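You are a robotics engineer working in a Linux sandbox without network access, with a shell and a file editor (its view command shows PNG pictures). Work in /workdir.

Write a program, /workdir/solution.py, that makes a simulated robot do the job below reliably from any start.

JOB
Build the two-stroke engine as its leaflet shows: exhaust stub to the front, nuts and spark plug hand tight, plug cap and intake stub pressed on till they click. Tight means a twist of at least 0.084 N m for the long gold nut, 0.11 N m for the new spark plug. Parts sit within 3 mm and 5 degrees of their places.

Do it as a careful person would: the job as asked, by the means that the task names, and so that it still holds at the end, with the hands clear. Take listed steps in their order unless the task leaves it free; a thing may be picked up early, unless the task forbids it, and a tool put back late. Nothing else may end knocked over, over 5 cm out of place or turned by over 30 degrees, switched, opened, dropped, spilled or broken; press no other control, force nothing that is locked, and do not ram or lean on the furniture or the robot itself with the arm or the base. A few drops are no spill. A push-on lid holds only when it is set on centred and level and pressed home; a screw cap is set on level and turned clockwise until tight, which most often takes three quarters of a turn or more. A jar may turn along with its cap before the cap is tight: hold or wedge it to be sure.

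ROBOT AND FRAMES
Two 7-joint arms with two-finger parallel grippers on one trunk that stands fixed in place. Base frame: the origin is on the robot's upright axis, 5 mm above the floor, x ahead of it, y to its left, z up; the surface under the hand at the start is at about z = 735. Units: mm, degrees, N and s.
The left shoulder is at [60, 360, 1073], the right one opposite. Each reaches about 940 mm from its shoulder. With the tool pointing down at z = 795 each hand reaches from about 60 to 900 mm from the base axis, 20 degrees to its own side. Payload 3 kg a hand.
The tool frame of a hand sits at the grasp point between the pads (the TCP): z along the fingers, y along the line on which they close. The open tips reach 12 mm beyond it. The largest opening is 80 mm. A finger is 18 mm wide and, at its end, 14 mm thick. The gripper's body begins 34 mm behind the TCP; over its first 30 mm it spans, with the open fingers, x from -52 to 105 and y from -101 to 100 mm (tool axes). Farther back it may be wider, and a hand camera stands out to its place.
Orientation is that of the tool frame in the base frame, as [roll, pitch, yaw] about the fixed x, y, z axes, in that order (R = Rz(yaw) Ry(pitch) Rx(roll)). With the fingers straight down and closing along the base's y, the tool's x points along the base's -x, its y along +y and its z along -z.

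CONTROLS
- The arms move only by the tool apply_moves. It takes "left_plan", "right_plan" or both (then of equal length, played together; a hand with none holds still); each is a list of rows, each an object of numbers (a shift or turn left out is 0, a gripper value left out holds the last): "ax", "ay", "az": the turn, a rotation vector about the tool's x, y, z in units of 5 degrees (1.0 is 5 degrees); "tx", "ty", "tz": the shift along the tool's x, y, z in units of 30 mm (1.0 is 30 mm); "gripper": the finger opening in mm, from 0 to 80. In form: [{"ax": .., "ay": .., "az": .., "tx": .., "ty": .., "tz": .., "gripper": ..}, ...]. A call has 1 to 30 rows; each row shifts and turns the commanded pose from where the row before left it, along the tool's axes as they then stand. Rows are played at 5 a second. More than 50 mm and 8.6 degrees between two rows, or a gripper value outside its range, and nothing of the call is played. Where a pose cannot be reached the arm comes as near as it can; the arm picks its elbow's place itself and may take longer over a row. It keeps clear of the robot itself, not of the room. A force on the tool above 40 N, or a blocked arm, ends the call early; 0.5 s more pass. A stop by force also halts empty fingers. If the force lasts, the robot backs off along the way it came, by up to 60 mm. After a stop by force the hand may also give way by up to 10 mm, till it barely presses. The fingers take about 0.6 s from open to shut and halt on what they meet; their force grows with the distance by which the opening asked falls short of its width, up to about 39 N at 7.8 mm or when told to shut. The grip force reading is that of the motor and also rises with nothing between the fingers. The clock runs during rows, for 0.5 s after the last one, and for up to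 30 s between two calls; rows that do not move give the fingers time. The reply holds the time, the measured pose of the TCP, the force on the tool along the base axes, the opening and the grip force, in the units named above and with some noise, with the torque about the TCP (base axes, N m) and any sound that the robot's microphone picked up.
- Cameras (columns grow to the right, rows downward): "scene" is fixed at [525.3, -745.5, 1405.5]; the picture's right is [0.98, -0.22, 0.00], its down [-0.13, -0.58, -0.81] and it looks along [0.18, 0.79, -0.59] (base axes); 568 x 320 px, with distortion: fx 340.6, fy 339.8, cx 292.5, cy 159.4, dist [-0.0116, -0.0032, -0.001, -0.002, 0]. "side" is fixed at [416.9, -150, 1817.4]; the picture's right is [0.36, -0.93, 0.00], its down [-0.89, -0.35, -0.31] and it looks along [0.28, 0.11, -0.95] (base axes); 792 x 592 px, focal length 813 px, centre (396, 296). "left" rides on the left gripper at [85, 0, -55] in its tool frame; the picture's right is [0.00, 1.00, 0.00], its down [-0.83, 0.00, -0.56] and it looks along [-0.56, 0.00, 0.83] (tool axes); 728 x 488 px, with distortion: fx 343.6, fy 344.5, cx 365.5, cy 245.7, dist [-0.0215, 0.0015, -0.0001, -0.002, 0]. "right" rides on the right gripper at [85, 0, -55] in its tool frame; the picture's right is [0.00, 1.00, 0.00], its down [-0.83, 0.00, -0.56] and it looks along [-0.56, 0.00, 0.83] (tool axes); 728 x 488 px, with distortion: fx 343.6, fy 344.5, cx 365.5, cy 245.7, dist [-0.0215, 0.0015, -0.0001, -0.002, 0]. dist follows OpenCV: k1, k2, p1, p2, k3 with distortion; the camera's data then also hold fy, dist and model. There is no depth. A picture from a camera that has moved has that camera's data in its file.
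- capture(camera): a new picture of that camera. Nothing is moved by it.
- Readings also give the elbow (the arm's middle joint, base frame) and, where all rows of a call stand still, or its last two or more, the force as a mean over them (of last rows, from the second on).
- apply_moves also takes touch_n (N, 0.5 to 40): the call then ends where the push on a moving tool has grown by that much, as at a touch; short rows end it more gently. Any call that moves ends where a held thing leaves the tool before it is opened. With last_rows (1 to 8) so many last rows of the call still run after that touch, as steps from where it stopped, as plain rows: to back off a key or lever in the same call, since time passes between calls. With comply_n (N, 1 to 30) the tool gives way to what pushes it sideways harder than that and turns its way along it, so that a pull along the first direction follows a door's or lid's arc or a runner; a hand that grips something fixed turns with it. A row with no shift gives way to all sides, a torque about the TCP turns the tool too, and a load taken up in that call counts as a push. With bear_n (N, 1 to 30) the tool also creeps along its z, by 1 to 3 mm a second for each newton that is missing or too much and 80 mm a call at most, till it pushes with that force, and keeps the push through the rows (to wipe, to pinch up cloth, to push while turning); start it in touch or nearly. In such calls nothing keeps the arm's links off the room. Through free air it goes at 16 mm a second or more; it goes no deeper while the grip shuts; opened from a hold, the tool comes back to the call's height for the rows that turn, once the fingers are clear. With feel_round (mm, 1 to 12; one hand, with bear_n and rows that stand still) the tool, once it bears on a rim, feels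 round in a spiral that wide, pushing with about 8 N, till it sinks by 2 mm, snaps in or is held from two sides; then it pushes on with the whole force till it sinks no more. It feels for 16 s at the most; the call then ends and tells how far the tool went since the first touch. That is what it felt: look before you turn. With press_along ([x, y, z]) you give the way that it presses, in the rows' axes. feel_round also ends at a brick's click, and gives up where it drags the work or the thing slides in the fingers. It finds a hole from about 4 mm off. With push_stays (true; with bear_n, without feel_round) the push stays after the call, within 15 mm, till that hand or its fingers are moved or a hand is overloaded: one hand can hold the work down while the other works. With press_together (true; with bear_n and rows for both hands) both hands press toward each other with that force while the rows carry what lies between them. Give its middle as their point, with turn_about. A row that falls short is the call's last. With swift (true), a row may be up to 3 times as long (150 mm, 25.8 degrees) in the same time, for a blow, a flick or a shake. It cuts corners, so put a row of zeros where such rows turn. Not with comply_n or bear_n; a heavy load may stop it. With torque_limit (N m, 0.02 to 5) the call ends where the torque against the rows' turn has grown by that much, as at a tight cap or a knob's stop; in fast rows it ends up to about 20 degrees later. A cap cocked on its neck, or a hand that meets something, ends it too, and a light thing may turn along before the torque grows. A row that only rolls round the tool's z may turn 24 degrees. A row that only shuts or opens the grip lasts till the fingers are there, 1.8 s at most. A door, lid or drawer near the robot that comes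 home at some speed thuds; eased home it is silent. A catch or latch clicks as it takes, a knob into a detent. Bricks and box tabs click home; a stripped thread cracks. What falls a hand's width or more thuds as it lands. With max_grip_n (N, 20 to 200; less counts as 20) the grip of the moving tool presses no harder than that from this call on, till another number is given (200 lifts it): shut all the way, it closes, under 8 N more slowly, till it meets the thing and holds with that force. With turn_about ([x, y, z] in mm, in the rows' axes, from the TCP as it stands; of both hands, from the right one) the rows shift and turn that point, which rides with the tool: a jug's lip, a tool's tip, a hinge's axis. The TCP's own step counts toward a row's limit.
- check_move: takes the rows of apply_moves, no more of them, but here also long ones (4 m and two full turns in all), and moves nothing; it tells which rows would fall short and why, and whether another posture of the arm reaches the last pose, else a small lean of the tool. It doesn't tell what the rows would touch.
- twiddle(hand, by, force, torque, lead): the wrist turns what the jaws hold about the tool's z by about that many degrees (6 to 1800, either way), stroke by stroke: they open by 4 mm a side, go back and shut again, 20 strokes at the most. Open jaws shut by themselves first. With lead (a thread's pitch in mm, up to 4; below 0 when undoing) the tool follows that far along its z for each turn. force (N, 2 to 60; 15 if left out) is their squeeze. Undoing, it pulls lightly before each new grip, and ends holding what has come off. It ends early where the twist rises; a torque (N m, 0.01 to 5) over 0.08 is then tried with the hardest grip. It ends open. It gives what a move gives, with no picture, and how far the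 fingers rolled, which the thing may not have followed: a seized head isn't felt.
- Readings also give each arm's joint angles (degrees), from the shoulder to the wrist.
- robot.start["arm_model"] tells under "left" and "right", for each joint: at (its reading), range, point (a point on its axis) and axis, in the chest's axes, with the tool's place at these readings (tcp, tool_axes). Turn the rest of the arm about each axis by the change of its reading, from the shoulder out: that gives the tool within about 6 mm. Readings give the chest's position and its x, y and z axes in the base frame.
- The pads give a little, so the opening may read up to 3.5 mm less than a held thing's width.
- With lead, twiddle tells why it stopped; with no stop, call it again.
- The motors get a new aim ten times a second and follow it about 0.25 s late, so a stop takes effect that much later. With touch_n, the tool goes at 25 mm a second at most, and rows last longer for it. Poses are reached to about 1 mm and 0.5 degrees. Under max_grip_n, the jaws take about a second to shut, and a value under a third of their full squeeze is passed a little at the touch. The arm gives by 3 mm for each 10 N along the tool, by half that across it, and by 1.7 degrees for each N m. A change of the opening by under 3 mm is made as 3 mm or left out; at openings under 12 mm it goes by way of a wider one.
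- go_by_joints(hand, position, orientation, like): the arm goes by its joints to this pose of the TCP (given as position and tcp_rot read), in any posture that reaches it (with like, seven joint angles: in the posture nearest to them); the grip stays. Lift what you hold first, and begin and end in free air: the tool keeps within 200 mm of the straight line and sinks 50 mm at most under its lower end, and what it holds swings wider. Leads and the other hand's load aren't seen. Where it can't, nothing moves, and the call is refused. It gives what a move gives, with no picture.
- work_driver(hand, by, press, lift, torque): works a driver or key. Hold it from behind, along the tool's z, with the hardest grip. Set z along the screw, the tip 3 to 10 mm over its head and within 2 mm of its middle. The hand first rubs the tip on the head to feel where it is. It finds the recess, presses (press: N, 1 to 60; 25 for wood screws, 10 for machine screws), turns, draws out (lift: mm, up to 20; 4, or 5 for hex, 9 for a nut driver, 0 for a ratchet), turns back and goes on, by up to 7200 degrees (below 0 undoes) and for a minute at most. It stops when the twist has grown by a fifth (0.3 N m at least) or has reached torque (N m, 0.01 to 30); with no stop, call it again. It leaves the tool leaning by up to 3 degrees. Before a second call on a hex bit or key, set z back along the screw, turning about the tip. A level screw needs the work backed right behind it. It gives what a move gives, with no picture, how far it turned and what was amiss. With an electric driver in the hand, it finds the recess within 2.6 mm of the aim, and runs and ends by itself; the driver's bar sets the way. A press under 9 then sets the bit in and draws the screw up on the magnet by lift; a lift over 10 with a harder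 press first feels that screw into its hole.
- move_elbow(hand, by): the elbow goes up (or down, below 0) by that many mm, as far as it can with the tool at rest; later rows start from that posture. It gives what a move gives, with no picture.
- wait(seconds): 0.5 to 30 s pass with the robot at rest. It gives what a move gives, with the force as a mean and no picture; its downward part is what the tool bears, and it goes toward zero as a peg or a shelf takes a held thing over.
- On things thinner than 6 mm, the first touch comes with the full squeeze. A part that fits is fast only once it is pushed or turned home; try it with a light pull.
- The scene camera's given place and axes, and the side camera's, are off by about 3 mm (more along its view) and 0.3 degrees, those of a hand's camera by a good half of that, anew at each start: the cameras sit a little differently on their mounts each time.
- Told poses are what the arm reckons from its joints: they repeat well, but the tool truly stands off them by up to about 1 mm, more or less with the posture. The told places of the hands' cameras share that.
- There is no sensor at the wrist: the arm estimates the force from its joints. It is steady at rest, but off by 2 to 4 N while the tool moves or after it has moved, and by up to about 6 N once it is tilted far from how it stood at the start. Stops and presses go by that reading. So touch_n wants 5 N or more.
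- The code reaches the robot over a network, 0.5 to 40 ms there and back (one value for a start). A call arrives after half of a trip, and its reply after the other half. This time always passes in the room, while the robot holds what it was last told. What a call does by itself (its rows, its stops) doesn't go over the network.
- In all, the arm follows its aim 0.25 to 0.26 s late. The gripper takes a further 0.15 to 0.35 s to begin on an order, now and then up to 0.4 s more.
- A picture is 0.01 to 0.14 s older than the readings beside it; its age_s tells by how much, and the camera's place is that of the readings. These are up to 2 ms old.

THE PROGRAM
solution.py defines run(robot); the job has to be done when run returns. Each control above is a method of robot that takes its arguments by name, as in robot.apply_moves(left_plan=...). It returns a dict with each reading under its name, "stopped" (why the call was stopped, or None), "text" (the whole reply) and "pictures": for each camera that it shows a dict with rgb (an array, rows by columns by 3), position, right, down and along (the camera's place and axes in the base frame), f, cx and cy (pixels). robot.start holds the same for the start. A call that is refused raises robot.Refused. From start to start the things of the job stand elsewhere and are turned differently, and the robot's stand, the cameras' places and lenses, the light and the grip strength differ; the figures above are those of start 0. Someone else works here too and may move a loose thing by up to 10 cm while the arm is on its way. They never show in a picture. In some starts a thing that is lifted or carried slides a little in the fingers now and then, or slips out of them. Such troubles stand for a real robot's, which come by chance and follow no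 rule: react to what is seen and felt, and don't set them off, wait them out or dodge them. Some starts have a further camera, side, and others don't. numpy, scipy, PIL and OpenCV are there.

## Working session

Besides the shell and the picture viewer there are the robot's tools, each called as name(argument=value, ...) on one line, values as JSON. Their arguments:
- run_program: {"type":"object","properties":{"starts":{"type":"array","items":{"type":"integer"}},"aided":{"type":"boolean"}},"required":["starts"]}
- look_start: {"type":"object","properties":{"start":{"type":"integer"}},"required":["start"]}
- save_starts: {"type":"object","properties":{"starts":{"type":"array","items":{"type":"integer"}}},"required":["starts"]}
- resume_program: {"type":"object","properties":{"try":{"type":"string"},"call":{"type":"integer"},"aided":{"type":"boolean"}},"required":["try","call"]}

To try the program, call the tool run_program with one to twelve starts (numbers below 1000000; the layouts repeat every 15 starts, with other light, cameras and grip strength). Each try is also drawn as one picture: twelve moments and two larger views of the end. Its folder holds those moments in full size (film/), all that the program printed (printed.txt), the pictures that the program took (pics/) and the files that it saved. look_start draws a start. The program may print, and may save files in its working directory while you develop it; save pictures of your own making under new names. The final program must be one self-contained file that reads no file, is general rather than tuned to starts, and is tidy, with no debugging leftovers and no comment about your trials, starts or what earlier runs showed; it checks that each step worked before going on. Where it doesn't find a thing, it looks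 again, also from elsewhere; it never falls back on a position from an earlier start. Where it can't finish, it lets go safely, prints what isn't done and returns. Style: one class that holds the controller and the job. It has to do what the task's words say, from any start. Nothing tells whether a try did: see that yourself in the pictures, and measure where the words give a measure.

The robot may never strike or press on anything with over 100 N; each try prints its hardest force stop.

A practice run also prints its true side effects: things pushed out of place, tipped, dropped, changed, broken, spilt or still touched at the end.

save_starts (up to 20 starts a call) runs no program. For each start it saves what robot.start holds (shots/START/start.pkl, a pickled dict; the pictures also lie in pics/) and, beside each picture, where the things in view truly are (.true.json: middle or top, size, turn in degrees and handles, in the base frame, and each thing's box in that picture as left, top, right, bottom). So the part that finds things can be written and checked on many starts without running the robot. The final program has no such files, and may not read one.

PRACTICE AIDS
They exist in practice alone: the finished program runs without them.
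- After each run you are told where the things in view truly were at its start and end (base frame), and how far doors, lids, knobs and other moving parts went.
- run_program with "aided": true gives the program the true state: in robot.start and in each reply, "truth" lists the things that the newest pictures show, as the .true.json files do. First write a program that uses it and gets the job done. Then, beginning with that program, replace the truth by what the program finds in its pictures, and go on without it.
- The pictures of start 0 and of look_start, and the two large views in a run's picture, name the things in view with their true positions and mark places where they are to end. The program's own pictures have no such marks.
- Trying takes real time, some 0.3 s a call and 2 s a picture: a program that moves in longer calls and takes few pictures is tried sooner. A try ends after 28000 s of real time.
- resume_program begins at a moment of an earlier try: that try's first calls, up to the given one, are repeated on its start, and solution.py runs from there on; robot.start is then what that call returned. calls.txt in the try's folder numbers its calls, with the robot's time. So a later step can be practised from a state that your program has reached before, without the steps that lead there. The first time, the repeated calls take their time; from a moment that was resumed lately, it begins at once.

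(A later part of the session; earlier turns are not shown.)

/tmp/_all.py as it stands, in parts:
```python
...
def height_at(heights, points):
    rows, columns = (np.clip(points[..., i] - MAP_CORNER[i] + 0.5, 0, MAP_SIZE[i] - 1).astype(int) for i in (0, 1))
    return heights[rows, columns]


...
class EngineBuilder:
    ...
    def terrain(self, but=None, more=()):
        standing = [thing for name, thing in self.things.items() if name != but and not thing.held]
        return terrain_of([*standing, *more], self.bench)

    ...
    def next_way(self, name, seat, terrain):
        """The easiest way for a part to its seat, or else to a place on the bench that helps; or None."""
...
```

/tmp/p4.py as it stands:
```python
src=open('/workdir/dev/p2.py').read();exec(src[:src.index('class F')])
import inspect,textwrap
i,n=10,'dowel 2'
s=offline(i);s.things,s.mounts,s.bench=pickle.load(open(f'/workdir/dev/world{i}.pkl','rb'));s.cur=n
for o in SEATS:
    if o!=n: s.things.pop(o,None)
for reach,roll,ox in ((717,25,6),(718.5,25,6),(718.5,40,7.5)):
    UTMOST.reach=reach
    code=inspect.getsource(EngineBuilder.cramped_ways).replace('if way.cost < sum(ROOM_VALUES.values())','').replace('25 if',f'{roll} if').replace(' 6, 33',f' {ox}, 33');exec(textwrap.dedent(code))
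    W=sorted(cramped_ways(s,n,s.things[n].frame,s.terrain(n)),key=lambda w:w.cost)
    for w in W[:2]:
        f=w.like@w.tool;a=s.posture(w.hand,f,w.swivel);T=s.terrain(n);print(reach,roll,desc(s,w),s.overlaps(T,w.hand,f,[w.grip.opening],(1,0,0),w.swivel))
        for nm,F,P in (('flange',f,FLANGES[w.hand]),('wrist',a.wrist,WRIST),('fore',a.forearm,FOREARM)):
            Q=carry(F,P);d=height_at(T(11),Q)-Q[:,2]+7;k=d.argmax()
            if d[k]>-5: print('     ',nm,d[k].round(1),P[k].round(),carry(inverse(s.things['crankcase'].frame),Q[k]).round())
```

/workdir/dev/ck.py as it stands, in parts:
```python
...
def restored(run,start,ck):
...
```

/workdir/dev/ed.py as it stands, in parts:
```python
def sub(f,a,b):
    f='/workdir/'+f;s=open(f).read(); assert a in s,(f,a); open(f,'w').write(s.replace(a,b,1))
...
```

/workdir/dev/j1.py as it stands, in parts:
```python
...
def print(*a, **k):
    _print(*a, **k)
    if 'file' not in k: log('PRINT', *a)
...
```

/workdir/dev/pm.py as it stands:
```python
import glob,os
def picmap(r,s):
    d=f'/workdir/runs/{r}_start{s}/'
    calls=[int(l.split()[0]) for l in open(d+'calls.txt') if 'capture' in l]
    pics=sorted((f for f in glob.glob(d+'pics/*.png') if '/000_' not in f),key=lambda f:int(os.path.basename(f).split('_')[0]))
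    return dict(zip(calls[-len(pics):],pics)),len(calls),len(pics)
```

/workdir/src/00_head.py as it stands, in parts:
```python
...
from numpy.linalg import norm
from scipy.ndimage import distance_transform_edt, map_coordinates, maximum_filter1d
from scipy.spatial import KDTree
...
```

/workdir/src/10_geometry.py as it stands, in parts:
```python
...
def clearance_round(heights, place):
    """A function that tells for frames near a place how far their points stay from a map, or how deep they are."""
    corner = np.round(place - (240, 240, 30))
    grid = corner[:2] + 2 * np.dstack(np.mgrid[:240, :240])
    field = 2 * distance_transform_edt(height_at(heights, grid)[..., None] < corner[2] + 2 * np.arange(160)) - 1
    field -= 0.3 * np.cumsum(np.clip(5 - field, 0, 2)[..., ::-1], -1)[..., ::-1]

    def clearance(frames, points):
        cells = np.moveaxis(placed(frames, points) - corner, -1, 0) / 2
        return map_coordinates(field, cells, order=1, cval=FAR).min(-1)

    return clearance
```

```bash
cd /workdir && cat src/55_survey*; cat dev/devmix.py dev/opt.py dev/j1.py dev/lg.sh
```

```text
    def sight(self, hand, point, heading, pitch, distance):
        """The tool pose that has a point in the middle of the hand's picture."""
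        camera = self.camera_in_tool[hand]
        return pose(*point, heading) @ DOWN @ twist(turn=(0, pitch, 0)) @ twist(-carry(camera, UP * distance))

    def look_from(self, hand, frame):
        frame = self.within_reach(hand, frame)
        lift = self.lift_needed(self.terrain(), hand, frame, [80], AMPLE) + 18
        self.make_way_for(hand)
        self.travel(hand, self.within_reach(hand, raised(frame, max(0.0, lift))), gap=80)
        return self.look(hand)

    def look_at(self, point, distance, count, but=None):
        """Pictures of a point from several sides, by the hand that gets them most easily."""
        terrain, choices = self.terrain(but), []
        in_the_open = height_at(terrain(0), point) < point[2] + 40
        for hand in HANDS:
            frames = np.array([self.sight(hand, point, heading, pitch, distance * farther) for farther in (1, 1.5)
                               for heading in range(0, 360, 20) for pitch in (20, 5, -10, -25)])
            frames = frames[np.isfinite(self.strain(hand, frames)) & (frames[:, 2, 3] > self.bench + 90)]
            rays = (frames @ self.camera_in_tool[hand])[:, :3, 3] - point
            lines = point + np.linspace(0.12, 1, 60)[:, None, None] * rays
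            cost = (self.strain(hand, frames) / 2 + 4 * norm(rays, axis=1) / distance - 4 * unit(rays)[:, 2]
                    + norm(frames[:, :3, 0] - self.tool(hand)[:3, 0], axis=1) / 2
                    + 6 * in_the_open * (height_at(terrain(NEAR), lines) > lines[..., 2]).any(0)
                    + np.clip(self.lift_needed(terrain, hand, frames, [80], AMPLE) + 18, 0, 60) / 6)
            total, chosen = norm(self.tool(hand)[:3, 3] - point) / 250, []
            for _ in range(count * (len(frames) > 0)):
                best = cost.argmin()
                total += cost[best]
                chosen.append(frames[best])
                cost = cost + 10 * np.maximum(0, 0.6 - norm(unit(rays) - unit(rays[best]), axis=1))
            choices += [(total, hand, chosen)] * bool(chosen)
        _, hand, chosen = min(choices, key=lambda choice: choice[0], default=(0, None, []))
        return [self.look_from(hand, frame) for frame in chosen]

    def tour(self, hand):
        """Pictures of one hand's half of the bench, and of the crankcase from several sides."""
        side, case = SIDE[hand], self.things["crankcase"].frame[:3, 3]
        stops = [((-130, 300 * side - 60, 0), 0, 18, 340), ((-130, 60 * side - 60, 0), 20, 18, 340),
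                 ((0, 0, 110), -10, -20, 250), ((0, 0, 110), 85, -15, 250),
                 ((130, 80 * side - 60, 0), 130, 34, 380), ((130, 330 * side - 60, 0), 140, 34, 340),
                 ((0, 300 * side - 60, 0), 80, 10, 320)]
        return [self.look_from(hand, self.sight(hand, case + offset, -side * heading, pitch, distance))
                for offset, heading, pitch, distance in stops]

    # ---- finding things

    def register(self, name, thing, views=()):
        thing.names, self.things[name] = (name,), thing
        self.missing.pop(name, None)
        for view in views:
            view.blockers = [entry for entry in view.blockers if entry[0] != name] + [(name, thing.model, thing.frame)]

    def find_crankcase(self, views):
        found, frames = [], [pose(0, 0, self.bench, yaw) for yaw in range(-135, -44, 3)]
        for view in views:
            for _, frame in sightings(CRANKCASE, frames, [view], (700, 0), (300, 550), 3.5, 3):
                found.append(guess(CRANKCASE, frame, [10, 10, 10, 0.003, 0.003, 5]))
                fit(found[-1:], [view], (8, 4, 2))
        return max((case for case in found if case.score > 0.68 and case.seen > 200),
                   key=lambda case: (case.score - 0.45) * case.seen, default=None)

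    def find_fixture(self, name, views):
        """Find a holder or the leaflet near its usual place. A holder that was pushed has taken its parts along."""
        (model, lean, place, reaches), case = FIXTURES[name], self.things["crankcase"].frame
        frames = [pose(0, 0, self.bench, yaw_of(case) + yaw) @ lean for yaw in range(-39, 40, 3)]
        for view in views:
            view.blockers = [entry for entry in view.blockers if entry[0] != name]
        found = [resting(model, frame, [20, 20, 1, 0.003, 0.003, 5])
                 for _, frame in sightings(model, frames, views, carry(case, place)[:2], (220, 220), 2.5, 5)]
        for thing in found:
            fit([thing], views, reaches)
        if not (best := max((thing for thing in found if thing.score > 0.5), key=merit_of, default=None)):
            return
        for part, (holder, place) in HOLDERS.items():
            if holder == name and {part, name} <= set(self.things):
                on_holder = inverse(self.things[name].frame) @ self.things[part].frame
                if norm(on_holder[:3, 3] - place) < 5:
                    self.things[part].frame = best.frame @ on_holder
        self.register(name, best, views)

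    def match(self, name, frame, views, reaches=(5, 3, 2), sink=0.1, lean=LEVEL):
        """The named part, fitted to the views from a frame on, which may be off by about sink mm and lean degrees."""
        part = kind_of(name)
        spin = 0.01 if part.period == ROUND and abs(frame[2, 2]) > 0.999 else 4
        thing = resting(part.model, frame, [4, 4, sink, lean, lean, spin], (name,))
        fit([thing], best_views(views, thing, 4), reaches)
        thing.frame = raised(thing.frame, max(0.0, self.bench - carry(thing.frame, part.model.skin)[:, 2].min()))
        return thing

    def level_fits(self, name, views, centre, half):
        """Fits of the named part where it would rest level on the bench or on a known thing."""
        part, heights = kind_of(name), self.terrain()(0)
        tops = self.terrain(but="leaflet")(0)[::5, ::5]
        known_edges = KDTree(np.vstack([carry(thing.frame, thing.model.points) for thing in self.things.values()]))
        cell = float(np.clip(part.model.radius / 18, 1.0, 2.5))

        def plausible(frame):
            nearby = shifted(frame, [(x, y, 0) for x in (-2, 2) for y in (-2, 2)])
            on_known_edges = np.mean(known_edges.query(carry(frame, part.model.points))[0] < 3)
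            return np.abs(depth_in(heights, nearby, part.model.skin)).min() < 1.5 and on_known_edges < 0.6

        for rests, level in product(part.rests[:1 if part.face else None], np.unique(tops)):
            places = 5 * np.argwhere(tops == level) + MAP_CORNER
            places = places[(np.abs(places - centre) <= half).all(1)]
            if len(places) < 30:
                continue
            low, high = places.min(0), places.max(0)
            seen = sightings(part.model, raised(rests, level), views, (low + high) / 2, (high - low) / 2, cell, 40)
            for frame in [frame for score, frame in seen if score > 0.17 and plausible(frame)][:6]:
                thing = self.match(name, frame, views)
                if part.period >= 180 and thing.score > 0.45:
                    thing = max((self.match(name, thing.frame @ turn, views) for turn in turns(90)), key=merit_of)
                yield thing

    def odd_fits(self, name, views, oddness, centre, half, count):
        """Fits of a part that may lie anyhow, at so many of the places where something unknown shows."""
        part, heights = kind_of(name), self.terrain(but=name)(0)
        model, chance = part.model, np.random.default_rng(0)
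        points = chance.permutation(model.skin)[:150]
        grid = centre + np.dstack(np.mgrid[-half[0]:half[0]:2, -half[1]:half[1]:2])
        ground = cv2.GaussianBlur(oddness(np.dstack([grid, height_at(heights, grid) + 4])), (0, 0), model.radius / 4)
        ground -= 0.8 * cv2.GaussianBlur(ground, (0, 0), model.radius)
        peaks = (ground == cv2.dilate(ground, np.ones((9, 9)))) & (ground > 0.07)

        def tossed(frames, leans, scatter):
            steps = chance.normal(0, scatter, (len(frames), 6)) * np.r_[[model.radius / 4] * 3, 1, 1, 8]
            steps[:, 3:5] *= 2 * leans[:, None]
            frames = shifted(frames @ twist(model.middle), steps[:, :3])
            frames[:, :3, :3] = Rotation.from_rotvec(steps[:, 3:], degrees=True).as_matrix() @ frames[:, :3, :3]
            frames = frames @ twist(-model.middle)
            frames = raised(frames, depth_in(heights, frames, points))
            return frames, oddness(placed(frames, points)).mean(1)

        def judged(frame, lean):
            return rescored(self.match(name, frame, views, (8, 4, 2), 0.3 + lean / 3, lean), oddness)

        for place in grid[peaks][np.argsort(-ground[peaks])[:count]]:
            frames = np.vstack([chance.choice(rests, 4800 // len(part.rests)) for rests in part.rests])
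            leans = chance.choice([LEVEL, ASLANT], len(frames))
            frames, rates = tossed(shifted(frames, (*place, 0) - placed(frames, [model.middle])[:, 0]), leans, 1)
            best = np.argsort(-rates)[:60]
            frames, rates, leans = frames[best], rates[best], leans[best]
            for scatter in np.geomspace(0.6, 0.15, 60):
                trials, rated = tossed(frames, leans, scatter)
                frames[rated > rates], rates = trials[rated > rates], np.maximum(rated, rates)
            thing = max(map(judged, frames, leans), key=merit_of)
            spins = {60: (15, 30, 45), 180: (90,), 360: (90, 180, 270)}.get(part.period, ())
            yield max([thing] + [judged(thing.frame @ pose(yaw=spin), thing.slack[3]) for spin in spins], key=merit_of)

    def fits_round(self, name, thing, views):
        """Fits of a part from many starts round a rough one."""
        middle, scatter = middle_of(thing), [thing.model.radius / 2] * 2 + [0, 25]
        for *shift, yaw in np.random.default_rng(0).normal(0, np.linspace(0, scatter, 200)):
            start = pose(*middle + shift, yaw) @ shifted(thing.frame, -middle)
            yield self.match(name, start, views, (6, 3, 2), *thing.slack[2:4])

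    def unclaimed(self, name, fits):
        """Those fits of a part that lie neither on another loose part nor on what stood there from the first."""
        others = [thing for other, thing in self.things.items() if other in SEATS and other not in [name, *self.fitted]]
        for thing in fits:
            middle, radius = middle_of(thing), thing.model.radius
            if norm(middle - self.first_places.get(name, middle)) > radius:
                if merit_of(self.match(name, thing.frame, self.first_views, (2,))) > max(0.3, thing.score - 0.25):
                    continue
            if all(norm(middle - middle_of(other)) > min(radius, other.model.radius) / 2 for other in others):
                yield thing

    def likeliest(self, name, fits, views, centre, half, count):
        """The best few of some fits of a part and of those at whatever else stands out round a place."""
        oddness = oddness_in(views, name)
        fits = [rescored(thing, oddness) for thing in fits]
        fits += self.odd_fits(name, views, oddness, centre, half, 2 * count - 1)
        return [thing for thing in best_apart(self.unclaimed(name, fits), count) if thing.score > LIKELY]

    def spot(self, name, views, centre, half):
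        """Find a part round a place, by a sure fit or else by a closer look. Tells whether it is found."""
        doubtful = []
        for thing in self.unclaimed(name, self.level_fits(name, views, centre, half)):
            if thing.score > SURE and thing.seen > len(thing.model.points) and abs(thing.frame[2, 2]) > 0.9999:
                self.register(name, thing, views)
                return True
            doubtful.append(thing)
        for thing in self.likeliest(name, doubtful, views, centre, half, 4):
            closer = self.look_at(middle_of(thing), 190, 2)
            again = self.fits_round(name, thing, closer)
            for best in self.likeliest(name, again, closer, middle_of(thing)[:2], [thing.model.radius + 15] * 2, 1):
                if best.score > FOUND:
                    self.register(name, best, views)
                    return True
        return False

    def on_its_holder(self, name, views):
        """Find a part at the place that the kit has for it. Tells whether it is there."""
        holder, place = HOLDERS.get(name, (None, None))
        if holder in self.things:
            thing = self.match(name, self.things[holder].frame @ pose(*place), views)
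            if LIKELY < thing.score <= FOUND:
                thing = self.match(name, thing.expected, self.look_at(middle_of(thing), 190, 2))
            if thing.score > FOUND and thing.seen > len(thing.model.points) / 2:
                self.register(name, thing, views)
        return name in self.things

    def search(self, name):
        """Find a part that is not where it was: round that place first, then on the whole bench."""
        place, case = self.missing[name], self.things["crankcase"].frame[:2, 3]
        if place is not None:
            if self.spot(name, self.look_at(np.append(place[:2], self.bench), 330, 3), place[:2], (190, 190)):
                return
        views = self.tour("left") + self.tour("right")
        if name in HOLDERS:
            self.find_fixture(HOLDERS[name][0], views)
        if not (self.on_its_holder(name, views) or self.spot(name, views, case - (50, 50), (400, 600))):
            raise Setback("it could not be found")

    def survey(self):
        """Find the crankcase, true up the hand cameras on it, and find all the rest round it."""
        views = [self.look(hand, self.robot.start["pictures"][hand]) for hand in HANDS]
        case = self.find_crankcase(views)
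        for hand, out in product(HANDS, (150, 400)):
            high = pose(480, out * SIDE[hand], self.bench + 390) @ DOWN
            case = case or self.find_crankcase([self.look_from(hand, high)])
        if case is None:
            raise Setback("the crankcase could not be found")
        self.register("crankcase", case, views)
        self.bench = case.frame[2, 3]
        self.register("leaflet", guess(BEHIND_CRANKCASE, case.frame, np.ones(6)))
        views += self.tour("left") + self.tour("right")
        mounts = [self.mounts[hand] for hand in HANDS]
        fit([case], views, (12, 7, 4), mounts)
        self.bench = case.frame[2, 3]
        for view in views:
            view.blockers = view.blockers[:1] + [("crankcase", CRANKCASE, case.frame)]
        for name in FIXTURES:
            self.find_fixture(name, views)
        fit([self.things[name] for name in ("crankcase", "board", "rack") if name in self.things],
            views, (3, 2, 2), mounts + [view.sway for view in views])
        self.bench = case.frame[2, 3]
        self.missing = dict.fromkeys(SEATS)
        strays = [name for name in SEATS if not self.on_its_holder(name, views)]
        for name in sorted(strays, key=lambda name: -kind_of(name).model.radius):
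            self.spot(name, views, case.frame[:2, 3] - (0, 50), (350, 520))
        self.first_views, self.first_places = views, {name: middle_of(thing) for name, thing in self.things.items()}


import pickle, time, json, os, traceback
np.set_printoptions(precision=2, suppress=True, linewidth=200)
_LOG = open('log.txt', 'w', buffering=1)
def log(*a): print(*a, file=_LOG)
def fs(f): return f'{f[:3,3]} r{rotvec(f)}'
def show(t): return f'{t.frame[:3,3]} yaw {yaw_of(t.frame):.2f} tilt {tilt_of(t.frame):.2f} score {t.score:.2f} n {t.seen}'
class Dev(EngineBuilder):
    ncall = 0; truth = (); verbose = True
    def call(self, control, **a):
        r = super().call(control, **a); self.ncall += 1
        if r.get('truth'): self.truth = r['truth']
        if control == 'capture': self.pic = r['text'].strip(); return r
        h = a.get('hand') or ('left' if 'left_plan' in a else 'right')
        ex = [t[:330] for t in r['text'].split('\n') if not t.startswith(('left_', 'right_', 'clock', 'chest', 'right joints', 'left joints', 'stops so far', 'hardest press'))]
        opt = {k: v for k, v in a.items() if not k.endswith('_plan') and k not in ('hand', 'position', 'orientation', 'like')}
        if control == 'go_by_joints': log(f'  #{self.ncall} joints {h}', np.round(a['like']), np.round(np.array(r[h + '_joint angles']) - a['like']))
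        if ex or (self.verbose and opt and list(opt)!=['touch_n']):
            log(f'  #{self.ncall} {control} {h} {opt} p{r.get(h+"_position")} F{r.get(h+"_force")} gap {r.get(h+"_finger_gap")}/{r.get(h+"_finger_force")}', ' | '.join(ex).replace("the force on the tool changed by as much as was asked; the commanded pose now lies on the row's line, as far along as the tool got", 'TOUCH'))
        return r
    def tr(self, word):
        return [(t['centre'], t['yaw'], t['tilt']) for t in self.truth if word in t['name']]
    def save(self, tag):
        log(f'CHECKPOINT {tag} call {self.ncall} clock {self.reading["clock"]}')
        pickle.dump({k: v for k, v in self.__dict__.items() if k not in ('robot', 'reading', 'first_views')}, open(f'ck{self.ncall}.pkl', 'wb'))
    def restore(self, path):
        self.__dict__.update(pickle.load(open(path, 'rb')))
RESUME=None;UPTO=None;ONLY=None

def wrapm(name, after):
    old = getattr(EngineBuilder, name)
    def new(s, *a, **k):
        t0 = time.process_time(); r = old(s, *a, **k); s.dt = time.process_time() - t0
        after(s, r, *a, **k); return r
    setattr(Dev, name, new)
def rel(s, f): return fs(inverse(s.things['crankcase'].frame) @ f)
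def ttilt(f): return f'{np.degrees(np.arccos(min(1,-f[2,2]))):.0f}'
def real_wrist(s, w):
    return f"turn err {SIDE[w.hand] * (s.reading[w.hand + '_joint angles'][6] + 45) - s.posture(w.hand, s.tool(w.hand), w.swivel).turn:.1f}"
def dway(s, r, n):
    f = r.like @ r.tool; a = s.posture(r.hand, f, r.swivel)
    return f'{r.hand} c{r.cost:.0f} det{r.detour} tilt {ttilt(f)} grip {ttilt(r.grip.frame)} w{r.grip.width} yaw {yaw_of(f):.0f} turn {a.turn:.0f} span {a.span:.0f} open {r.grip.opening:.0f}' + f' CRAMPED swivel {r.swivel:.0f}' * bool(r.cramped)
wrapm('next_way', lambda s, r, n, *a, **k: log('PLAN', n, r and dway(s, r, n), f'{s.dt:.0f}s'))
wrapm('approach', lambda s, r, n, w: log(' at', show(s.things[n]), real_wrist(s, w) if w.cost > 8 else ''))
wrapm('check_hold', lambda s, r: log(f' hold #{s.ncall}', fs(DOWN @ s.load().frame), f'{s.load().score:.2f}/{s.load().seen}', 'firm' if s.load().slack[0] < .05 else 'LOOSE', s.gap(s.hand)))
wrapm('line_up', lambda s, r, *a: log(' line_up', r and (rel(s, r.frame), f'drop {r.drop:.1f}')))
wrapm('lower', lambda s, r, f, hs, e: log(f' lower {r} {e:.1f}', fs(inverse(f) @ s.tool(s.hand) @ s.load().frame)))
wrapm('on_guide', lambda s, r, n, v, *a, **k: log(f' guide #{s.ncall} h {r.height:.1f}', rel(s, r.frame), f'{r.score:.2f}/{r.seen}'))
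wrapm('ring_shows', lambda s, r, n, v: log(f' ring #{s.ncall}', r, colour_of(v, s.seat_of(n).frames[0], kind_of(n).face, n), s.colours[n], colour_of(v, raised(s.things['head'].frame, 23.7), 10.5, n) if 'head' in s.fitted else ''))
wrapm('work_in', lambda s, r, n: log(' worked', [(round(c[2] - s.bench - 7.5, 1), t) for c, _, t in s.tr('dowel')]))
wrapm('spot', lambda s, r, n, *a, **k: True and log(f' spot #{s.ncall}', n, r and show(s.things[n])))
wrapm('survey', lambda s, r: s.save('survey'))
_print = print
def print(*a, **k):
    _print(*a, **k)
    if 'file' not in k: log('PRINT', *a)
def _install(s, n):
    s.save(n); log(time.ctime())
    return EngineBuilder.install(s, n)
Dev.install = _install
def _lose(s, n, *a):
    log(f' LOSE #{s.ncall}', n, a[0], s.tr(kind_of(n).label.split()[-1])); EngineBuilder.lose(s, n, *a)
Dev.lose = _lose
def _search(s, n):
    s.nsearch = getattr(s, 'nsearch', 0)
    if s.nsearch >= 2: raise RuntimeError('search failed twice')
    s.save('search')
    try: EngineBuilder.search(s, n)
    except Setback: s.nsearch += 1; raise
    finally: log(' TRUE', s.tr(kind_of(n).label.split()[-1]))
Dev.search = _search
def run(robot):
    s = Dev(robot)
    try:
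        if RESUME:
            s.restore(RESUME)
            for n in list(SEATS)[len(s.fitted):UPTO]: s.install(n)
        else:
            s.read_start(); s.survey(); s.clear_the_engine()
            for n in ONLY or list(SEATS)[:UPTO]: s.install(n)
    except Exception as e: log(traceback.format_exc()); print('FAILED', repr(e))
    for h in HANDS: s.park(h)
    print('fitted', len(s.fitted))
#!/bin/bash
# lg.sh RUN START from to : log between checkpoints
sed -n "/CHECKPOINT $3/,/CHECKPOINT ${4:-zzz}/p" /workdir/runs/$1_start$2/log.txt | grep -v "^Mon\|^Tue\|max_grip_n" | sed -E "s/, 'press_along': \[[^]]*\]//; s/ +/ /g; s/\[ /[/g; s/ \]/]/g; s/apply_moves //; s/; the commanded pose is now the measured one//; s/stopped in row/row/; s/ \((left|right) hand\)//; s/'//g" | cut -c1-${W:-210}
```

```bash
cd /workdir && ls runs/032_start100 && tail -5 runs/032_start100/calls.txt && tail -12 runs/032_start100/log.txt | cut -c1-220; cat runs/032_start100/printed.txt | tail; cat dev/ck.py dev/p4.py; free -m
```

```text
calls.txt
ck48.pkl
film
film.png
log.txt
pics
printed.txt
solution.py
44 68.8 s apply_moves
45 68.9 s capture
46 71.6 s apply_moves
47 72.8 s apply_moves
48 72.8 s capture
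  #38 joints right [  8.  30.  17.  95.   7.  50. -66.] [-0.  0.  0. -0. -0.  1.  0.]
  #39 joints right [ 23.  29.   0.  94.  17.  51. -72.] [ 1.  0. -1.  0.  1.  0. -0.]
 spot #48 barrel [559.76 185.82 736.55] yaw -43.80 tilt 0.03 score 0.87 n 1908
 spot #48 head [715.77 215.68 736.55] yaw -57.98 tilt 0.03 score 0.95 n 2624
 spot #48 reed [867.41 -22.89 736.52] yaw 15.29 tilt 0.02 score 0.95 n 754
 spot #48 dowel 1 [788.4   65.41 736.61] yaw -0.00 tilt 0.00 score 0.75 n 391
 spot #48 dowel 2 [850.75  36.69 736.56] yaw 0.00 tilt 0.00 score 0.77 n 392
CHECKPOINT survey call 48 clock 72.8
exec(open('/workdir/dev/lib.py').read())
sys.path.insert(0,"/workdir/dev")
from pm import picmap
def restored(run,start,ck):
    s=offline(int(start)%15);s.__dict__.update({k:v for k,v in pickle.load(open(f'/workdir/runs/{run}_start{start}/ck{ck}.pkl','rb')).items() if k not in('shoulder','models')})
    P=picmap(run,start)[0]
    def view(n,gap=80):
        h=P[n].split('_')[-1][:-4];s.reading=dict(s.reading);s.reading[h+'_finger_gap']=gap
        return s.look(h,picture(P[n]))
    s.view=view
    for n,t in s.things.items():
        t.model=kind_of(n).model if n in SEATS else {'crankcase':CRANKCASE,'board':BOARD,'rack':RACK}.get(n,t.model)
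    if not s.first_views:
        cks=sorted(int(f.split('/ck')[1][:-4]) for f in glob.glob(f'/workdir/runs/{run}_start{start}/ck*.pkl'))
        now=s.things;s.things=pickle.load(open(f'/workdir/runs/{run}_start{start}/ck{cks[0]}.pkl','rb'))['things']
        s.first_views=[view(n) for n in sorted(P) if n<=cks[0]][:14];s.first_places={n:middle_of(t) for n,t in s.things.items()};s.things=now
    return s
src=open('/workdir/dev/p2.py').read();exec(src[:src.index('class F')])
from multiprocessing import Pool
def job(a):
    dz,seed,gone=a;s=offline(10);s.things,s.mounts,s.bench=pickle.load(open(f'/workdir/dev/world10.pkl','rb'));n=s.cur='dowel 2'
    for h in HANDS: s.shoulder[h]=s.shoulder[h]-[0,0,dz]
    for o in gone: s.things.pop(o)
    s.chance=np.random.default_rng(seed)
    W=sorted(s.cramped_ways(n,s.things[n].frame,s.terrain(n)),key=lambda w:w.cost)
    return f'{dz} {seed} {len(gone)} '+(desc(s,W[0]) if W else 'NONE')
with Pool(2) as p: print('\n'.join(p.map(job,[(dz,sd,g) for g in (['reed','dowel 1'],) for dz,sd in ((0,1),(-10,2),(-20,3),(-20,4),(0,0),(5,5),(-10,6),(-5,7))])))
               total        used        free      shared  buff/cache   available
Mem:            3984         373        3243          13         611        3611
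Swap:              0           0           0
```

```bash
cd /workdir && cat dev/lib.py && cat > dev/m1.py <<'E'
exec(open('/workdir/dev/ck.py').read())
import resource
def rss(): return resource.getrusage(resource.RUSAGE_SELF).ru_maxrss/1024
print('import',rss())
s=restored('032',100,48); print('restored',rss())
t=time.time()
for n in ['reed']:
    w=s.next_way(n,None,s.terrain(but=n)); print(n,w and w.cost,rss(),time.time()-t)
E
export OMP_NUM_THREADS=1; python3 dev/m1.py
```

```text
import glob,json,sys,os,pickle
_src=''.join(open(f).read() for f in sorted(glob.glob('/workdir/src/*.py')))
open('/tmp/_all.py','w').write(_src)
exec(compile(_src,'/tmp/_all.py','exec'))
np.set_printoptions(precision=2,suppress=True,linewidth=180)
CAM_IN_TOOL=np.array([[0,-0.828,-0.5607,85],[1,0,0,0],[0,-0.5607,0.828,-55],[0,0,0,1.]])
def new_mount(): return guess(None,np.eye(4),[2,2,3,.25,.25,.25])
def loadview(path,mounts,gap=80):
    p=json.load(open(path.replace('.png','.json')));p['rgb']=cv2.imread(path)[:,:,::-1].copy()
    key=(path.split('/pics')[0],path.split('_')[-1][:-4])
    v=make_view(p,mounts.setdefault(key,new_mount()));v.path=path
    if key[1] in('left','right'):
        v.tool=v.told@inverse(CAM_IN_TOOL); v.blockers.append(('fingers',fingers_at(gap),v.tool))
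    return v
def draw(view,things,sc=3,pad=25,reach=2,maxw=900):
    ms=[m for t in things if (m:=find_edges(view,t,reach))]
    if not ms: return np.zeros((10,10,3),np.uint8)
    px=np.vstack([m.pixels for m in ms]);H,W=view.rgb.shape[:2]
    x0,y0=np.maximum(px.min(0)-pad,0).astype(int);x1,y1=np.minimum(px.max(0)+pad,[W,H]).astype(int)
    sc=min(sc,maxw/max(x1-x0,y1-y0))
    im=cv2.resize(view.rgb[y0:y1,x0:x1,::-1],None,fx=sc,fy=sc,interpolation=cv2.INTER_CUBIC)
    im=(255*(im/255.)**0.75).astype(np.uint8)
    for m in ms:
        ok=np.abs(edge_terms(m,0.8)[0])<0.8
        for p,o in zip(m.pixels,ok):
            cv2.circle(im,tuple(np.round((((p-[x0,y0]+.5)*sc-.5)*8)).astype(int)),9,(0,255,0) if o else (255,0,255),-1,cv2.LINE_AA,3)
    return im[::-1,::-1].copy()
def montage(name,ims,cols=3):
    rows=[]
    for k in range(0,len(ims),cols):
        r=ims[k:k+cols];H=max(m.shape[0] for m in r)
        rows.append(np.hstack([np.pad(m,((0,H-m.shape[0]),(0,4),(0,0))) for m in r]))
    W=max(r.shape[1] for r in rows)
    cv2.imwrite(f'/workdir/view/{name}.png',np.vstack([np.pad(r,((0,4),(0,W-r.shape[1]),(0,0))) for r in rows]))
def show(t): return f'{t.frame[:3,3]} yaw {yaw_of(t.frame):.2f} tilt {tilt_of(t.frame):.2f} score {t.score:.2f} n {t.seen}'
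def fitdims(build,dims,free,thing,views,reaches=(3,2,2),mounts=(),others=()):
    """joint refinement of the pose and of the free dimensions"""
    for reach in reaches:
      for it in range(3):
        thing.model=build(Record(**dims))
        fit([thing]+list(others),views,(reach,),mounts)
        n=len(free)+6;A=np.diag(np.r_[1/thing.slack**2,np.ones(len(free))*0.3]);b=np.zeros(n)
        alts=[build(Record(**{**dims,k:dims[k]+1e-4})) for k in free]
        for v in views:
            m=find_edges(v,thing,reach)
            if not m: continue
            miss,w,J,_=edge_terms(m,max(0.8,reach*0.4))
            eye=inverse(inverse(camera_of(v))@frame_in(v,thing))[:3,3]
            P=edges_from(thing.model,eye)[0]
            idx=np.argmin(((m.points[:,None]-P[None])**2).sum(2),1)
            D=[]
            for a in alts:
                Q=edges_from(a,eye)[0]
                D.append(((Q-P)[idx]*J[:,:3]).sum(1)/1e-4 if Q.shape==P.shape else 0*miss)
            J=np.c_[J,np.array(D).T];A+=(J.T*w*4)@J;b+=(J.T*w*4)@miss
        s=np.linalg.solve(A,b);thing.frame=thing.frame@twist(s[:3],s[3:6])
        for k,d in zip(free,s[6:]): dims[k]+=float(d)
    thing.model=build(Record(**dims));fit([thing]+list(others),views,(2,),mounts)
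    print({k:round(float(dims[k]),2) for k in free}); print(show(thing))
import time
def rundir(i): return f'/workdir/runs/013_start{i}' if i<12 else f'/workdir/runs/014_start{i}'
def picture(path):
    p=json.load(open(path.replace('.png','.json')));p['rgb']=cv2.imread(path)[:,:,::-1].copy();return p
def offline(i):
    s=EngineBuilder(Record(start=pickle.load(open(f'/workdir/shots/{i}/start.pkl','rb'))));s.read_start()
    s.tour=lambda h:[s.look(h,picture(f)) for f in sorted(glob.glob(rundir(i)+f'/pics/*_{h}.png'))[1:]]
    s.truth=json.load(open(rundir(i)+'/truth.json'))
    return s
def calibrated(i):
    s=offline(i);things,s.mounts,sw=pickle.load(open(f'/tmp/cal{i}.pkl','rb'));s.things=things;s.bench=things['crankcase'].frame[2,3]
    V=[s.look(h,s.robot.start['pictures'][h]) for h in HANDS]+s.tour('left')+s.tour('right')
    for v,w in zip(V,sw): v.sway=w
    return s,V
import 83.23828125
restored 173.58984375
reed 15.802693912528833 674.6328125 36.15354943275452
```

```bash
cd /workdir && cat src/30_vision.py
```

```text
# ------------------------------------------------------------------ vision

FLOORS = ("bench", "crankcase", "board", "rack")    # the things with a wide, plain top on which a part may land


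def make_view(picture, mount):
    """A picture with its camera. The told place is corrected by the camera's mount and by the arm's own error."""
    told = np.eye(4)
    u, _, vt = np.linalg.svd(np.array([picture["right"], picture["down"], picture["along"]], float).T)
    told[:3, :3], told[:3, 3] = u @ vt, picture["position"]
    rgb = np.asarray(picture["rgb"], np.uint8)
    return Record(rgb=rgb, smooth=cv2.GaussianBlur(rgb.astype(np.float32), (0, 0), 0.6), told=told, mount=mount,
                  sway=guess(None, np.eye(4), [0.35, 0.35, 0.35, 0.04, 0.04, 0.04]),
                  focal=np.array([picture["f"], picture.get("fy", picture["f"])], float),
                  centre=np.array([picture["cx"], picture["cy"]], float) - 0.5,
                  dist=np.array(picture.get("dist", np.zeros(5)), float), blockers=[])


def camera_of(view):
    return view.told @ view.mount.frame @ view.sway.frame


def to_pixels(view, seen):
    """Pixels of points that are given in the camera's frame."""
    depth = np.maximum(seen[..., 2], 1.0)
    x, y = np.clip(seen[..., 0] / depth, -1.8, 1.8), np.clip(seen[..., 1] / depth, -1.8, 1.8)
    k1, k2, p1, p2, k3 = view.dist
    r2 = x * x + y * y
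    radial = 1 + r2 * (k1 + r2 * (k2 + r2 * k3))
    bent = np.stack([x * radial + 2 * p1 * x * y + p2 * (r2 + 2 * x * x),
                     y * radial + p1 * (r2 + 2 * y * y) + 2 * p2 * x * y], -1)
    return bent * view.focal + view.centre


def project(view, points):
    return to_pixels(view, carry(inverse(camera_of(view)), points))


def in_picture(view, pixels, border=3):
    rows, columns = view.rgb.shape[:2]
    return ((pixels > border) & (pixels < np.array([columns, rows]) - 1 - border)).all(-1)


def sample(image, pixels):
    pixels = pixels.astype(np.float32)
    return cv2.remap(image, pixels[..., 0], pixels[..., 1], cv2.INTER_LINEAR, borderMode=cv2.BORDER_REPLICATE)


def blocked(view, points, but=()):
    """Which points lie behind the fingers or behind a thing that stood there when the picture was taken."""
    hidden = np.zeros(len(points), bool)
    eye = camera_of(view)[:3, 3]
    rays = unit(points - eye)
    for name, model, frame in view.blockers:
        if name in but:
            continue
        towards = carry(frame, model.middle) - eye
        near = towards @ towards - (rays @ towards) ** 2 < (model.radius + 1) ** 2
        if near.any():
            back = inverse(frame)
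            hidden[near] |= hidden_by(model.solids, carry(back, points[near]), carry(back, eye),
                                      0.6 if name == "fingers" else -0.4)
    return hidden


def frame_in(view, thing):
    """Where a thing was in the room for a view; a held thing's frame is kept relative to the tool."""
    return view.tool @ thing.frame if thing.held else thing.frame


def visible_edges(view, thing):
    """The thing's edge points that show in a view, with their pixels and the picture's edge normals."""
    frame = frame_in(view, thing)
    to_camera = inverse(camera_of(view)) @ frame
    eye = inverse(to_camera)[:3, 3]
    points, tangents = edges_from(thing.model, eye)
    pixels = to_pixels(view, carry(to_camera, points))
    keep = in_picture(view, pixels) & (np.abs((unit(points - eye) * tangents).sum(1)) < 0.97)
    keep[keep] = ~hidden_by(thing.model.solids, points[keep], eye)
    keep[keep] = ~blocked(view, carry(frame, points[keep]), but=thing.names)
    points, pixels = points[keep], pixels[keep]
    along = unit(to_pixels(view, carry(to_camera, points + 0.05 * tangents[keep])) - pixels)
    return points, pixels, np.c_[-along[:, 1], along[:, 0]]


def find_edges(view, thing, reach):
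    """For each visible edge point, the three strongest picture edges within reach pixels across it."""
    points, pixels, normals = visible_edges(view, thing)
    if len(points) < 6:
        return None
    steps = np.arange(-reach - 1.5, reach + 1.6, 0.5)
    across = pixels[:, None] + steps[:, None] * normals[:, None]
    along = np.c_[normals[:, 1], -normals[:, 0]][:, None]
    lanes = np.sqrt([sample(view.smooth, across + k * along) + 30 for k in (-1.0, 0.0, 1.0)])
    slope = 24 * np.sqrt(((lanes[:, :, 2:] - lanes[:, :, :-2]).mean(0) ** 2).mean(2))
    askew = 12 * np.sqrt(((lanes[2] - lanes[0]) ** 2).mean(2))[:, 2:-2]
    before, middle, after = slope[:, :-2], slope[:, 1:-1], slope[:, 2:]
    peaks = np.where((middle > before) & (middle >= after) & (middle > np.maximum(EDGE_FLOOR, 1.7 * askew)), middle, 0)
    peaks[peaks < 0.35 * maximum_filter1d(peaks, 11, axis=1)] = 0
    exact = steps[2:-2] + 0.25 * (after - before) / np.maximum(2 * middle - before - after, 1e-6)
    best = np.argsort(-peaks, 1)[:, :3]
    strength = np.take_along_axis(peaks, best, 1)
    offsets = np.where(strength > 0, np.take_along_axis(exact, best, 1), 1e3)
    return Record(view=view, thing=thing, points=points, pixels=pixels, normals=normals,
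                  offsets=offsets, trust=strength / (strength + 2 * EDGE_FLOOR))


def edge_terms(match, scale):
    """Misses in pixels, their weights, and their derivatives by the thing's pose and by the camera's mount."""
    to_camera = inverse(camera_of(match.view)) @ frame_in(match.view, match.thing)
    seen = carry(to_camera, match.points)
    moved = ((to_pixels(match.view, seen) - match.pixels) * match.normals).sum(1)
    misses = match.offsets - moved[:, None]
    weights = match.trust / (1 + (misses / scale) ** 2) ** 2
    rows, choice = np.arange(len(seen)), weights.argmax(1)
    pull = match.normals * match.view.focal / seen[:, 2:]
    pull = np.c_[pull, -(pull * seen[:, :2]).sum(1) / seen[:, 2]]
    local = pull @ to_camera[:3, :3]
    return (misses[rows, choice], weights[rows, choice],
            np.c_[local, np.radians(np.cross(match.points, local))],
            -np.c_[pull, np.radians(np.cross(seen, pull))])


def fit(things, views, reaches=(6, 3, 2), mounts=()):
    """Slide the things (and the given camera mounts) till their edges lie on the pictures' edges.

    Each is drawn toward its `expected` frame within its `slack` (mm and degrees, along its `axes`).
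    Sets each thing's `score`: the share of its visible edges that was found.
    """
    unknowns = list(things) + list(mounts)
    column = {id(item): 6 * i for i, item in enumerate(unknowns)}
    matches = []
    for reach in reaches:
        matches = [m for view in views for thing in things if (m := find_edges(view, thing, reach))]
        for scale in np.geomspace(reach * 0.8, max(0.8, reach * 0.3), 5):
            normal, right = np.zeros((6 * len(unknowns),) * 2), np.zeros(6 * len(unknowns))
            for match in matches:
                misses, weights, by_thing, by_mount = edge_terms(match, scale)
                slots = column[id(match.thing)] + np.arange(6)
                for mount in (match.view.mount, match.view.sway):
                    if id(mount) in column:
                        slots = np.r_[slots, column[id(mount)] + np.arange(6)]
                        by_thing = np.c_[by_thing, by_mount]
                weighted = by_thing.T * weights / PIXEL_NOISE ** 2
                normal[np.ix_(slots, slots)] += weighted @ by_thing
                right[slots] += weighted @ misses
            for item in unknowns:
                slots = column[id(item)] + np.arange(6)
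                off = inverse(item.axes) @ inverse(item.expected) @ item.frame @ item.axes
                turn, lever = item.axes[:3, :3].T, np.radians(np.cross(item.axes[:3, 3], np.eye(3)))
                change = np.block([[turn, turn @ lever], [0 * turn, turn]]) / item.slack[:, None]
                normal[np.ix_(slots, slots)] += change.T @ change
                right[slots] -= change.T @ (np.r_[off[:3, 3], rotvec(off)] / item.slack)
            steps = np.linalg.solve(normal, right).reshape(-1, 6)
            for item, step in zip(unknowns, steps):
                item.frame = item.frame @ twist(step[:3], step[3:])
    for thing in things:
        found = [np.clip(2 - np.abs(edge_terms(m, 0.8)[0]) / 0.8, 0, 1) for m in matches if m.thing is thing]
        thing.seen = sum(map(len, found))
        thing.score = np.concatenate(found).mean() if found else 0.0


def colour_of(view, frame, radius, name):
    """The logarithms of the colour on a circle, a flat ring's thickness over a frame; NaN if that is hidden."""
    rim = outline(hole(AXIS, radius, 0), radius / 6)[0]
    points = carry(frame, np.c_[rim, np.full(len(rim), 2.2)])
    points = points[in_picture(view, project(view, points)) & ~blocked(view, points, [name])]
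    if len(points) < 6:
        return np.full(3, np.nan)
    return np.log(np.median(sample(view.smooth, project(view, points)[None])[0], 0) + 8)


def odd_pixels(view, name):
    """How much each pixel stands out from the open surface that it lies on; NaN where other known things show."""
    surfaces = np.zeros(view.rgb.shape[:2], np.uint8)
    blocks = [(carry(frame, points), FLOORS.index(other) if i == 0 and other in FLOORS else None)
              for other, model, frame in view.blockers if other != name for i, points in enumerate(model.skins)]
    for points, floor in sorted(blocks, key=lambda block: block[0][:, 2].max()):
        for value, some in [(255, points)] + [(floor, points[points[:, 2] > points[:, 2].max() - 1])] * bool(floor):
            cv2.fillConvexPoly(surfaces, cv2.convexHull(np.round(project(view, some)).astype(np.int32)), value)
    surfaces[cv2.morphologyEx(surfaces, cv2.MORPH_GRADIENT, np.ones((5, 5))) > 0] = 255
    colours, odd = np.log(view.smooth + 12), np.full(surfaces.shape, np.nan)
    for surface in (surfaces == value for value in np.unique(surfaces[surfaces < 255])):
        usual = overall = np.median(colours[surface], 0)
        for size in (121, 61, 61):
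            change = colours - usual
            change = np.abs(change.mean(2)) / 0.45 + np.ptp(change, axis=2) / 0.2
            weights = surface / (1 + change ** 2)
            usual = ((cv2.blur(colours * weights[..., None], (size, size)) + 1e-4 * overall)
                     / (cv2.blur(weights, (size, size)) + 1e-4)[..., None])
        odd[surface] = np.clip(change[surface] - 0.5, 0, 1)
    return odd


def oddness_in(views, name):
    """A function that tells for points, from 0 to 1, how much the named part or something unknown shows at them."""
    maps = [np.pad(odd_pixels(view, name), 1, constant_values=np.nan) for view in views]

    def oddness(points):
        pixels = [np.clip(project(view, points) + 1.5, 0, np.array(odd.shape[::-1]) - 1).astype(int)
                  for view, odd in zip(views, maps)]
        values = np.array([odd[at[..., 1], at[..., 0]] for odd, at in zip(maps, pixels)])
        return (np.nansum(values, 0) + 0.06) / (np.isfinite(values).sum(0) + 0.4)

    return oddness


def guess(model, frame, slack, names=(), held=False, axes=None):
    """A thing, or a camera mount, that is thought to be at a frame, give or take the slack."""
    return Record(model=model, frame=frame, expected=frame, slack=np.array(slack, float), names=names, held=held,
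                  axes=np.eye(4) if axes is None else axes, score=0.0, seen=0)


def resting(model, frame, slack, names=()):
    """A guess whose slack runs along the room's axes, about the thing's middle."""
    return guess(model, frame, slack, names, axes=inverse(frame) @ twist(carry(frame, model.middle)))


def merit_of(thing):
    return thing.score * thing.seen / (thing.seen + 30)


def middle_of(thing):
    return carry(thing.frame, thing.model.middle)


def rescored(thing, oddness):
    """Favours a fit that stands out from what is round it, and one that rests level."""
    inside = carry(thing.frame, thing.model.skin)
    around = inside + unit((inside - middle_of(thing)) * [1, 1, 0]) * (6 + 0.4 * thing.model.radius)
    thing.score += 0.5 * min(oddness(inside).mean() - 0.7 * oddness(around).mean(), 0.55) - 0.13 - thing.slack[3] / 100
    return thing


def best_apart(things, count):
    """So many of the best fits, each at a place of its own."""
    best = []
    for thing in sorted(things, key=merit_of, reverse=True):
        if all(norm(middle_of(thing) - middle_of(other)) > thing.model.radius / 2 for other in best):
            best.append(thing)
    return best[:count]


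def best_views(views, thing, count):
    """The views that show a thing from nearest by and most from above."""
    middle, ranked = carry(thing.frame, thing.model.middle), []
    for view in views:
        ray = view.told[:3, 3] - middle
        before = middle + unit(ray) * (thing.model.radius + 3)
        if in_picture(view, project(view, middle), 12) and not blocked(view, before[None], thing.names)[0]:
            ranked.append((norm(ray) / (0.5 + unit(ray)[2]), view))
    return [view for _, view in sorted(ranked, key=lambda entry: entry[0])[:count]]


def edge_field(views, grid, height):
    """The views' edges on a level grid, as mean vectors of their doubled direction."""
    total, count = np.zeros(grid.shape, np.float32), np.full(grid.shape[:2] + (1,), 0.5, np.float32)
    rough = np.dstack([cv2.resize(grid, None, fx=0.125, fy=0.125), np.full(np.array(grid.shape[:2]) // 8, height)])
    for view in views:
        pixels = project(view, rough)
        shown = in_picture(view, pixels) & (unit(view.told[:3, 3] - rough)[..., 2] > 0.45)
        shown[shown] = ~blocked(view, rough[shown])
        if not shown.any():
            continue
        pixels = cv2.resize(pixels.astype(np.float32), None, fx=8, fy=8)
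        shown = cv2.resize(shown.astype(np.float32), None, fx=8, fy=8)[..., None]
        flat = cv2.GaussianBlur(np.sqrt(sample(view.rgb, pixels) + np.float32(30)), (0, 0), 0.7)
        gx, gy = cv2.Scharr(flat, -1, 1, 0, scale=0.43), cv2.Scharr(flat, -1, 0, 1, scale=0.43)
        xx, yy, xy = (cv2.transform(product, np.ones((1, 3))) for product in (gx * gx, gy * gy, gx * gy))
        floor = 2 * EDGE_FLOOR ** 2 + 0.3 * cv2.blur(xx + yy, (5, 5))
        total += np.dstack([xx - yy, 2 * xy]) * (shown / (xx + yy + floor)[..., None])
        count += shown
    return total / count


def sightings(model, frames, views, centre, half, cell, most):
    """The likeliest poses of a shape within half mm of a centre: one of the frames, shifted level."""
    xs, ys = (middle + cell * np.arange(-8 * int(reach / cell / 8 + 2), 8 * int(reach / cell / 8 + 2))
              for middle, reach in zip(centre, np.add(half, model.radius)))
    grid = np.dstack(np.meshgrid(xs, ys))
    fields, size = {}, int((model.radius + norm(model.middle)) / cell) + 2
    best, which = np.zeros(grid.shape[:2], np.float32), np.zeros(grid.shape[:2], int)
    for index, frame in enumerate(frames):
        eye = carry(inverse(frame), frame[:3, 3] + 3000 * UP)
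        points, tangents = edges_from(model, eye)
        tangents = tangents @ frame[:3, :3].T
        keep = (np.abs(tangents[:, 2]) < 0.8) & ~hidden_by(model.solids, points, eye)
        levels = np.round(carry(frame, points)[:, 2] / 3)
        keep &= (levels[:, None] == levels[keep]).mean(1) > 0.07
        points, levels, (tx, ty) = carry(frame, points[keep]), levels[keep], unit(tangents[keep, :2]).T
        facing = (ty - 1j * tx) ** 2
        lengthwise = (facing * facing.sum().conjugate()).real > 0
        cells, scores = np.round(points[:, 1::-1] / cell).astype(int) + size, []
        for group in (lengthwise == value for value in np.unique(lengthwise)):
            scores.append(np.zeros(grid.shape[:2], np.float32))
            for level in np.unique(levels[group]):
                if level not in fields:
                    fields[level] = cv2.split(edge_field(views, grid, points[levels == level, 2].mean()))
                chosen = group & (levels == level)
                for field, weights in zip(fields[level], (facing.real, facing.imag)):
                    kernel = np.zeros((2 * size + 1,) * 2, np.float32)
                    np.add.at(kernel, tuple(cells[chosen].T), weights[chosen] / group.sum())
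                    scores[-1] += cv2.filter2D(field, -1, kernel, borderType=cv2.BORDER_CONSTANT)
        score = np.sqrt(np.maximum(scores[0], 0) * np.maximum(scores[-1], 0))
        which[score > best] = index
        best = np.maximum(best, score)
    peaks = (best == cv2.dilate(best, np.ones((7, 7)))) & (best > 0.1) & (np.abs(grid - centre) <= half).all(2)
    order = np.argsort(-best[peaks])[:most]
    return [(score, shifted(frames[index], (*place, 0)))
            for score, index, place in zip(best[peaks][order], which[peaks][order], grid[peaks][order])]
```

```bash
cd /workdir && cat dev/ed.py && python3 - <<'E'
exec(open('dev/ed.py').read())
sub('10_geometry','''    grid = corner[:2] + 2 * np.dstack(np.mgrid[:240, :240])
    field = 2 * distance_transform_edt(height_at(heights, grid)[..., None] < corner[2] + 2 * np.arange(160)) - 1
''','''    tops = height_at(heights, corner[:2] + 2 * np.dstack(np.mgrid[:240, :240])) - corner[2]
    aside = np.array([cv2.distanceTransform(np.uint8(tops < 2 * level), cv2.DIST_L2, 0) for level in range(160)])
    field = np.minimum(aside, 14)
    for under in range(1, 14):
        field[under:] = np.minimum(field[under:], np.hypot(aside[:-under], under))
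    field = 2 * np.moveaxis(field, 0, -1) - 1
''')
sub('00_head','distance_transform_edt, ','')
E
export OMP_NUM_THREADS=1; python3 dev/m1.py
```

```text
def sub(f,a,b):
    f='/workdir/'+f;s=open(f).read(); assert a in s,(f,a); open(f,'w').write(s.replace(a,b,1))
def cut(f,a,b,new):
    f='/workdir/'+f;s=open(f).read(); i=s.index(a); j=s.index(b,i) if b else len(s); open(f,'w').write(s[:i]+new+s[j:])
import 83.6328125
restored 173.94921875
reed 15.802693912528833 674.9609375 39.05722093582153Traceback (most recent call last):
  File "<stdin>", line 2, in <module>
  File "<string>", line 2, in sub
FileNotFoundError: [Errno 2] No such file or directory: '/workdir/10_geometry'
```

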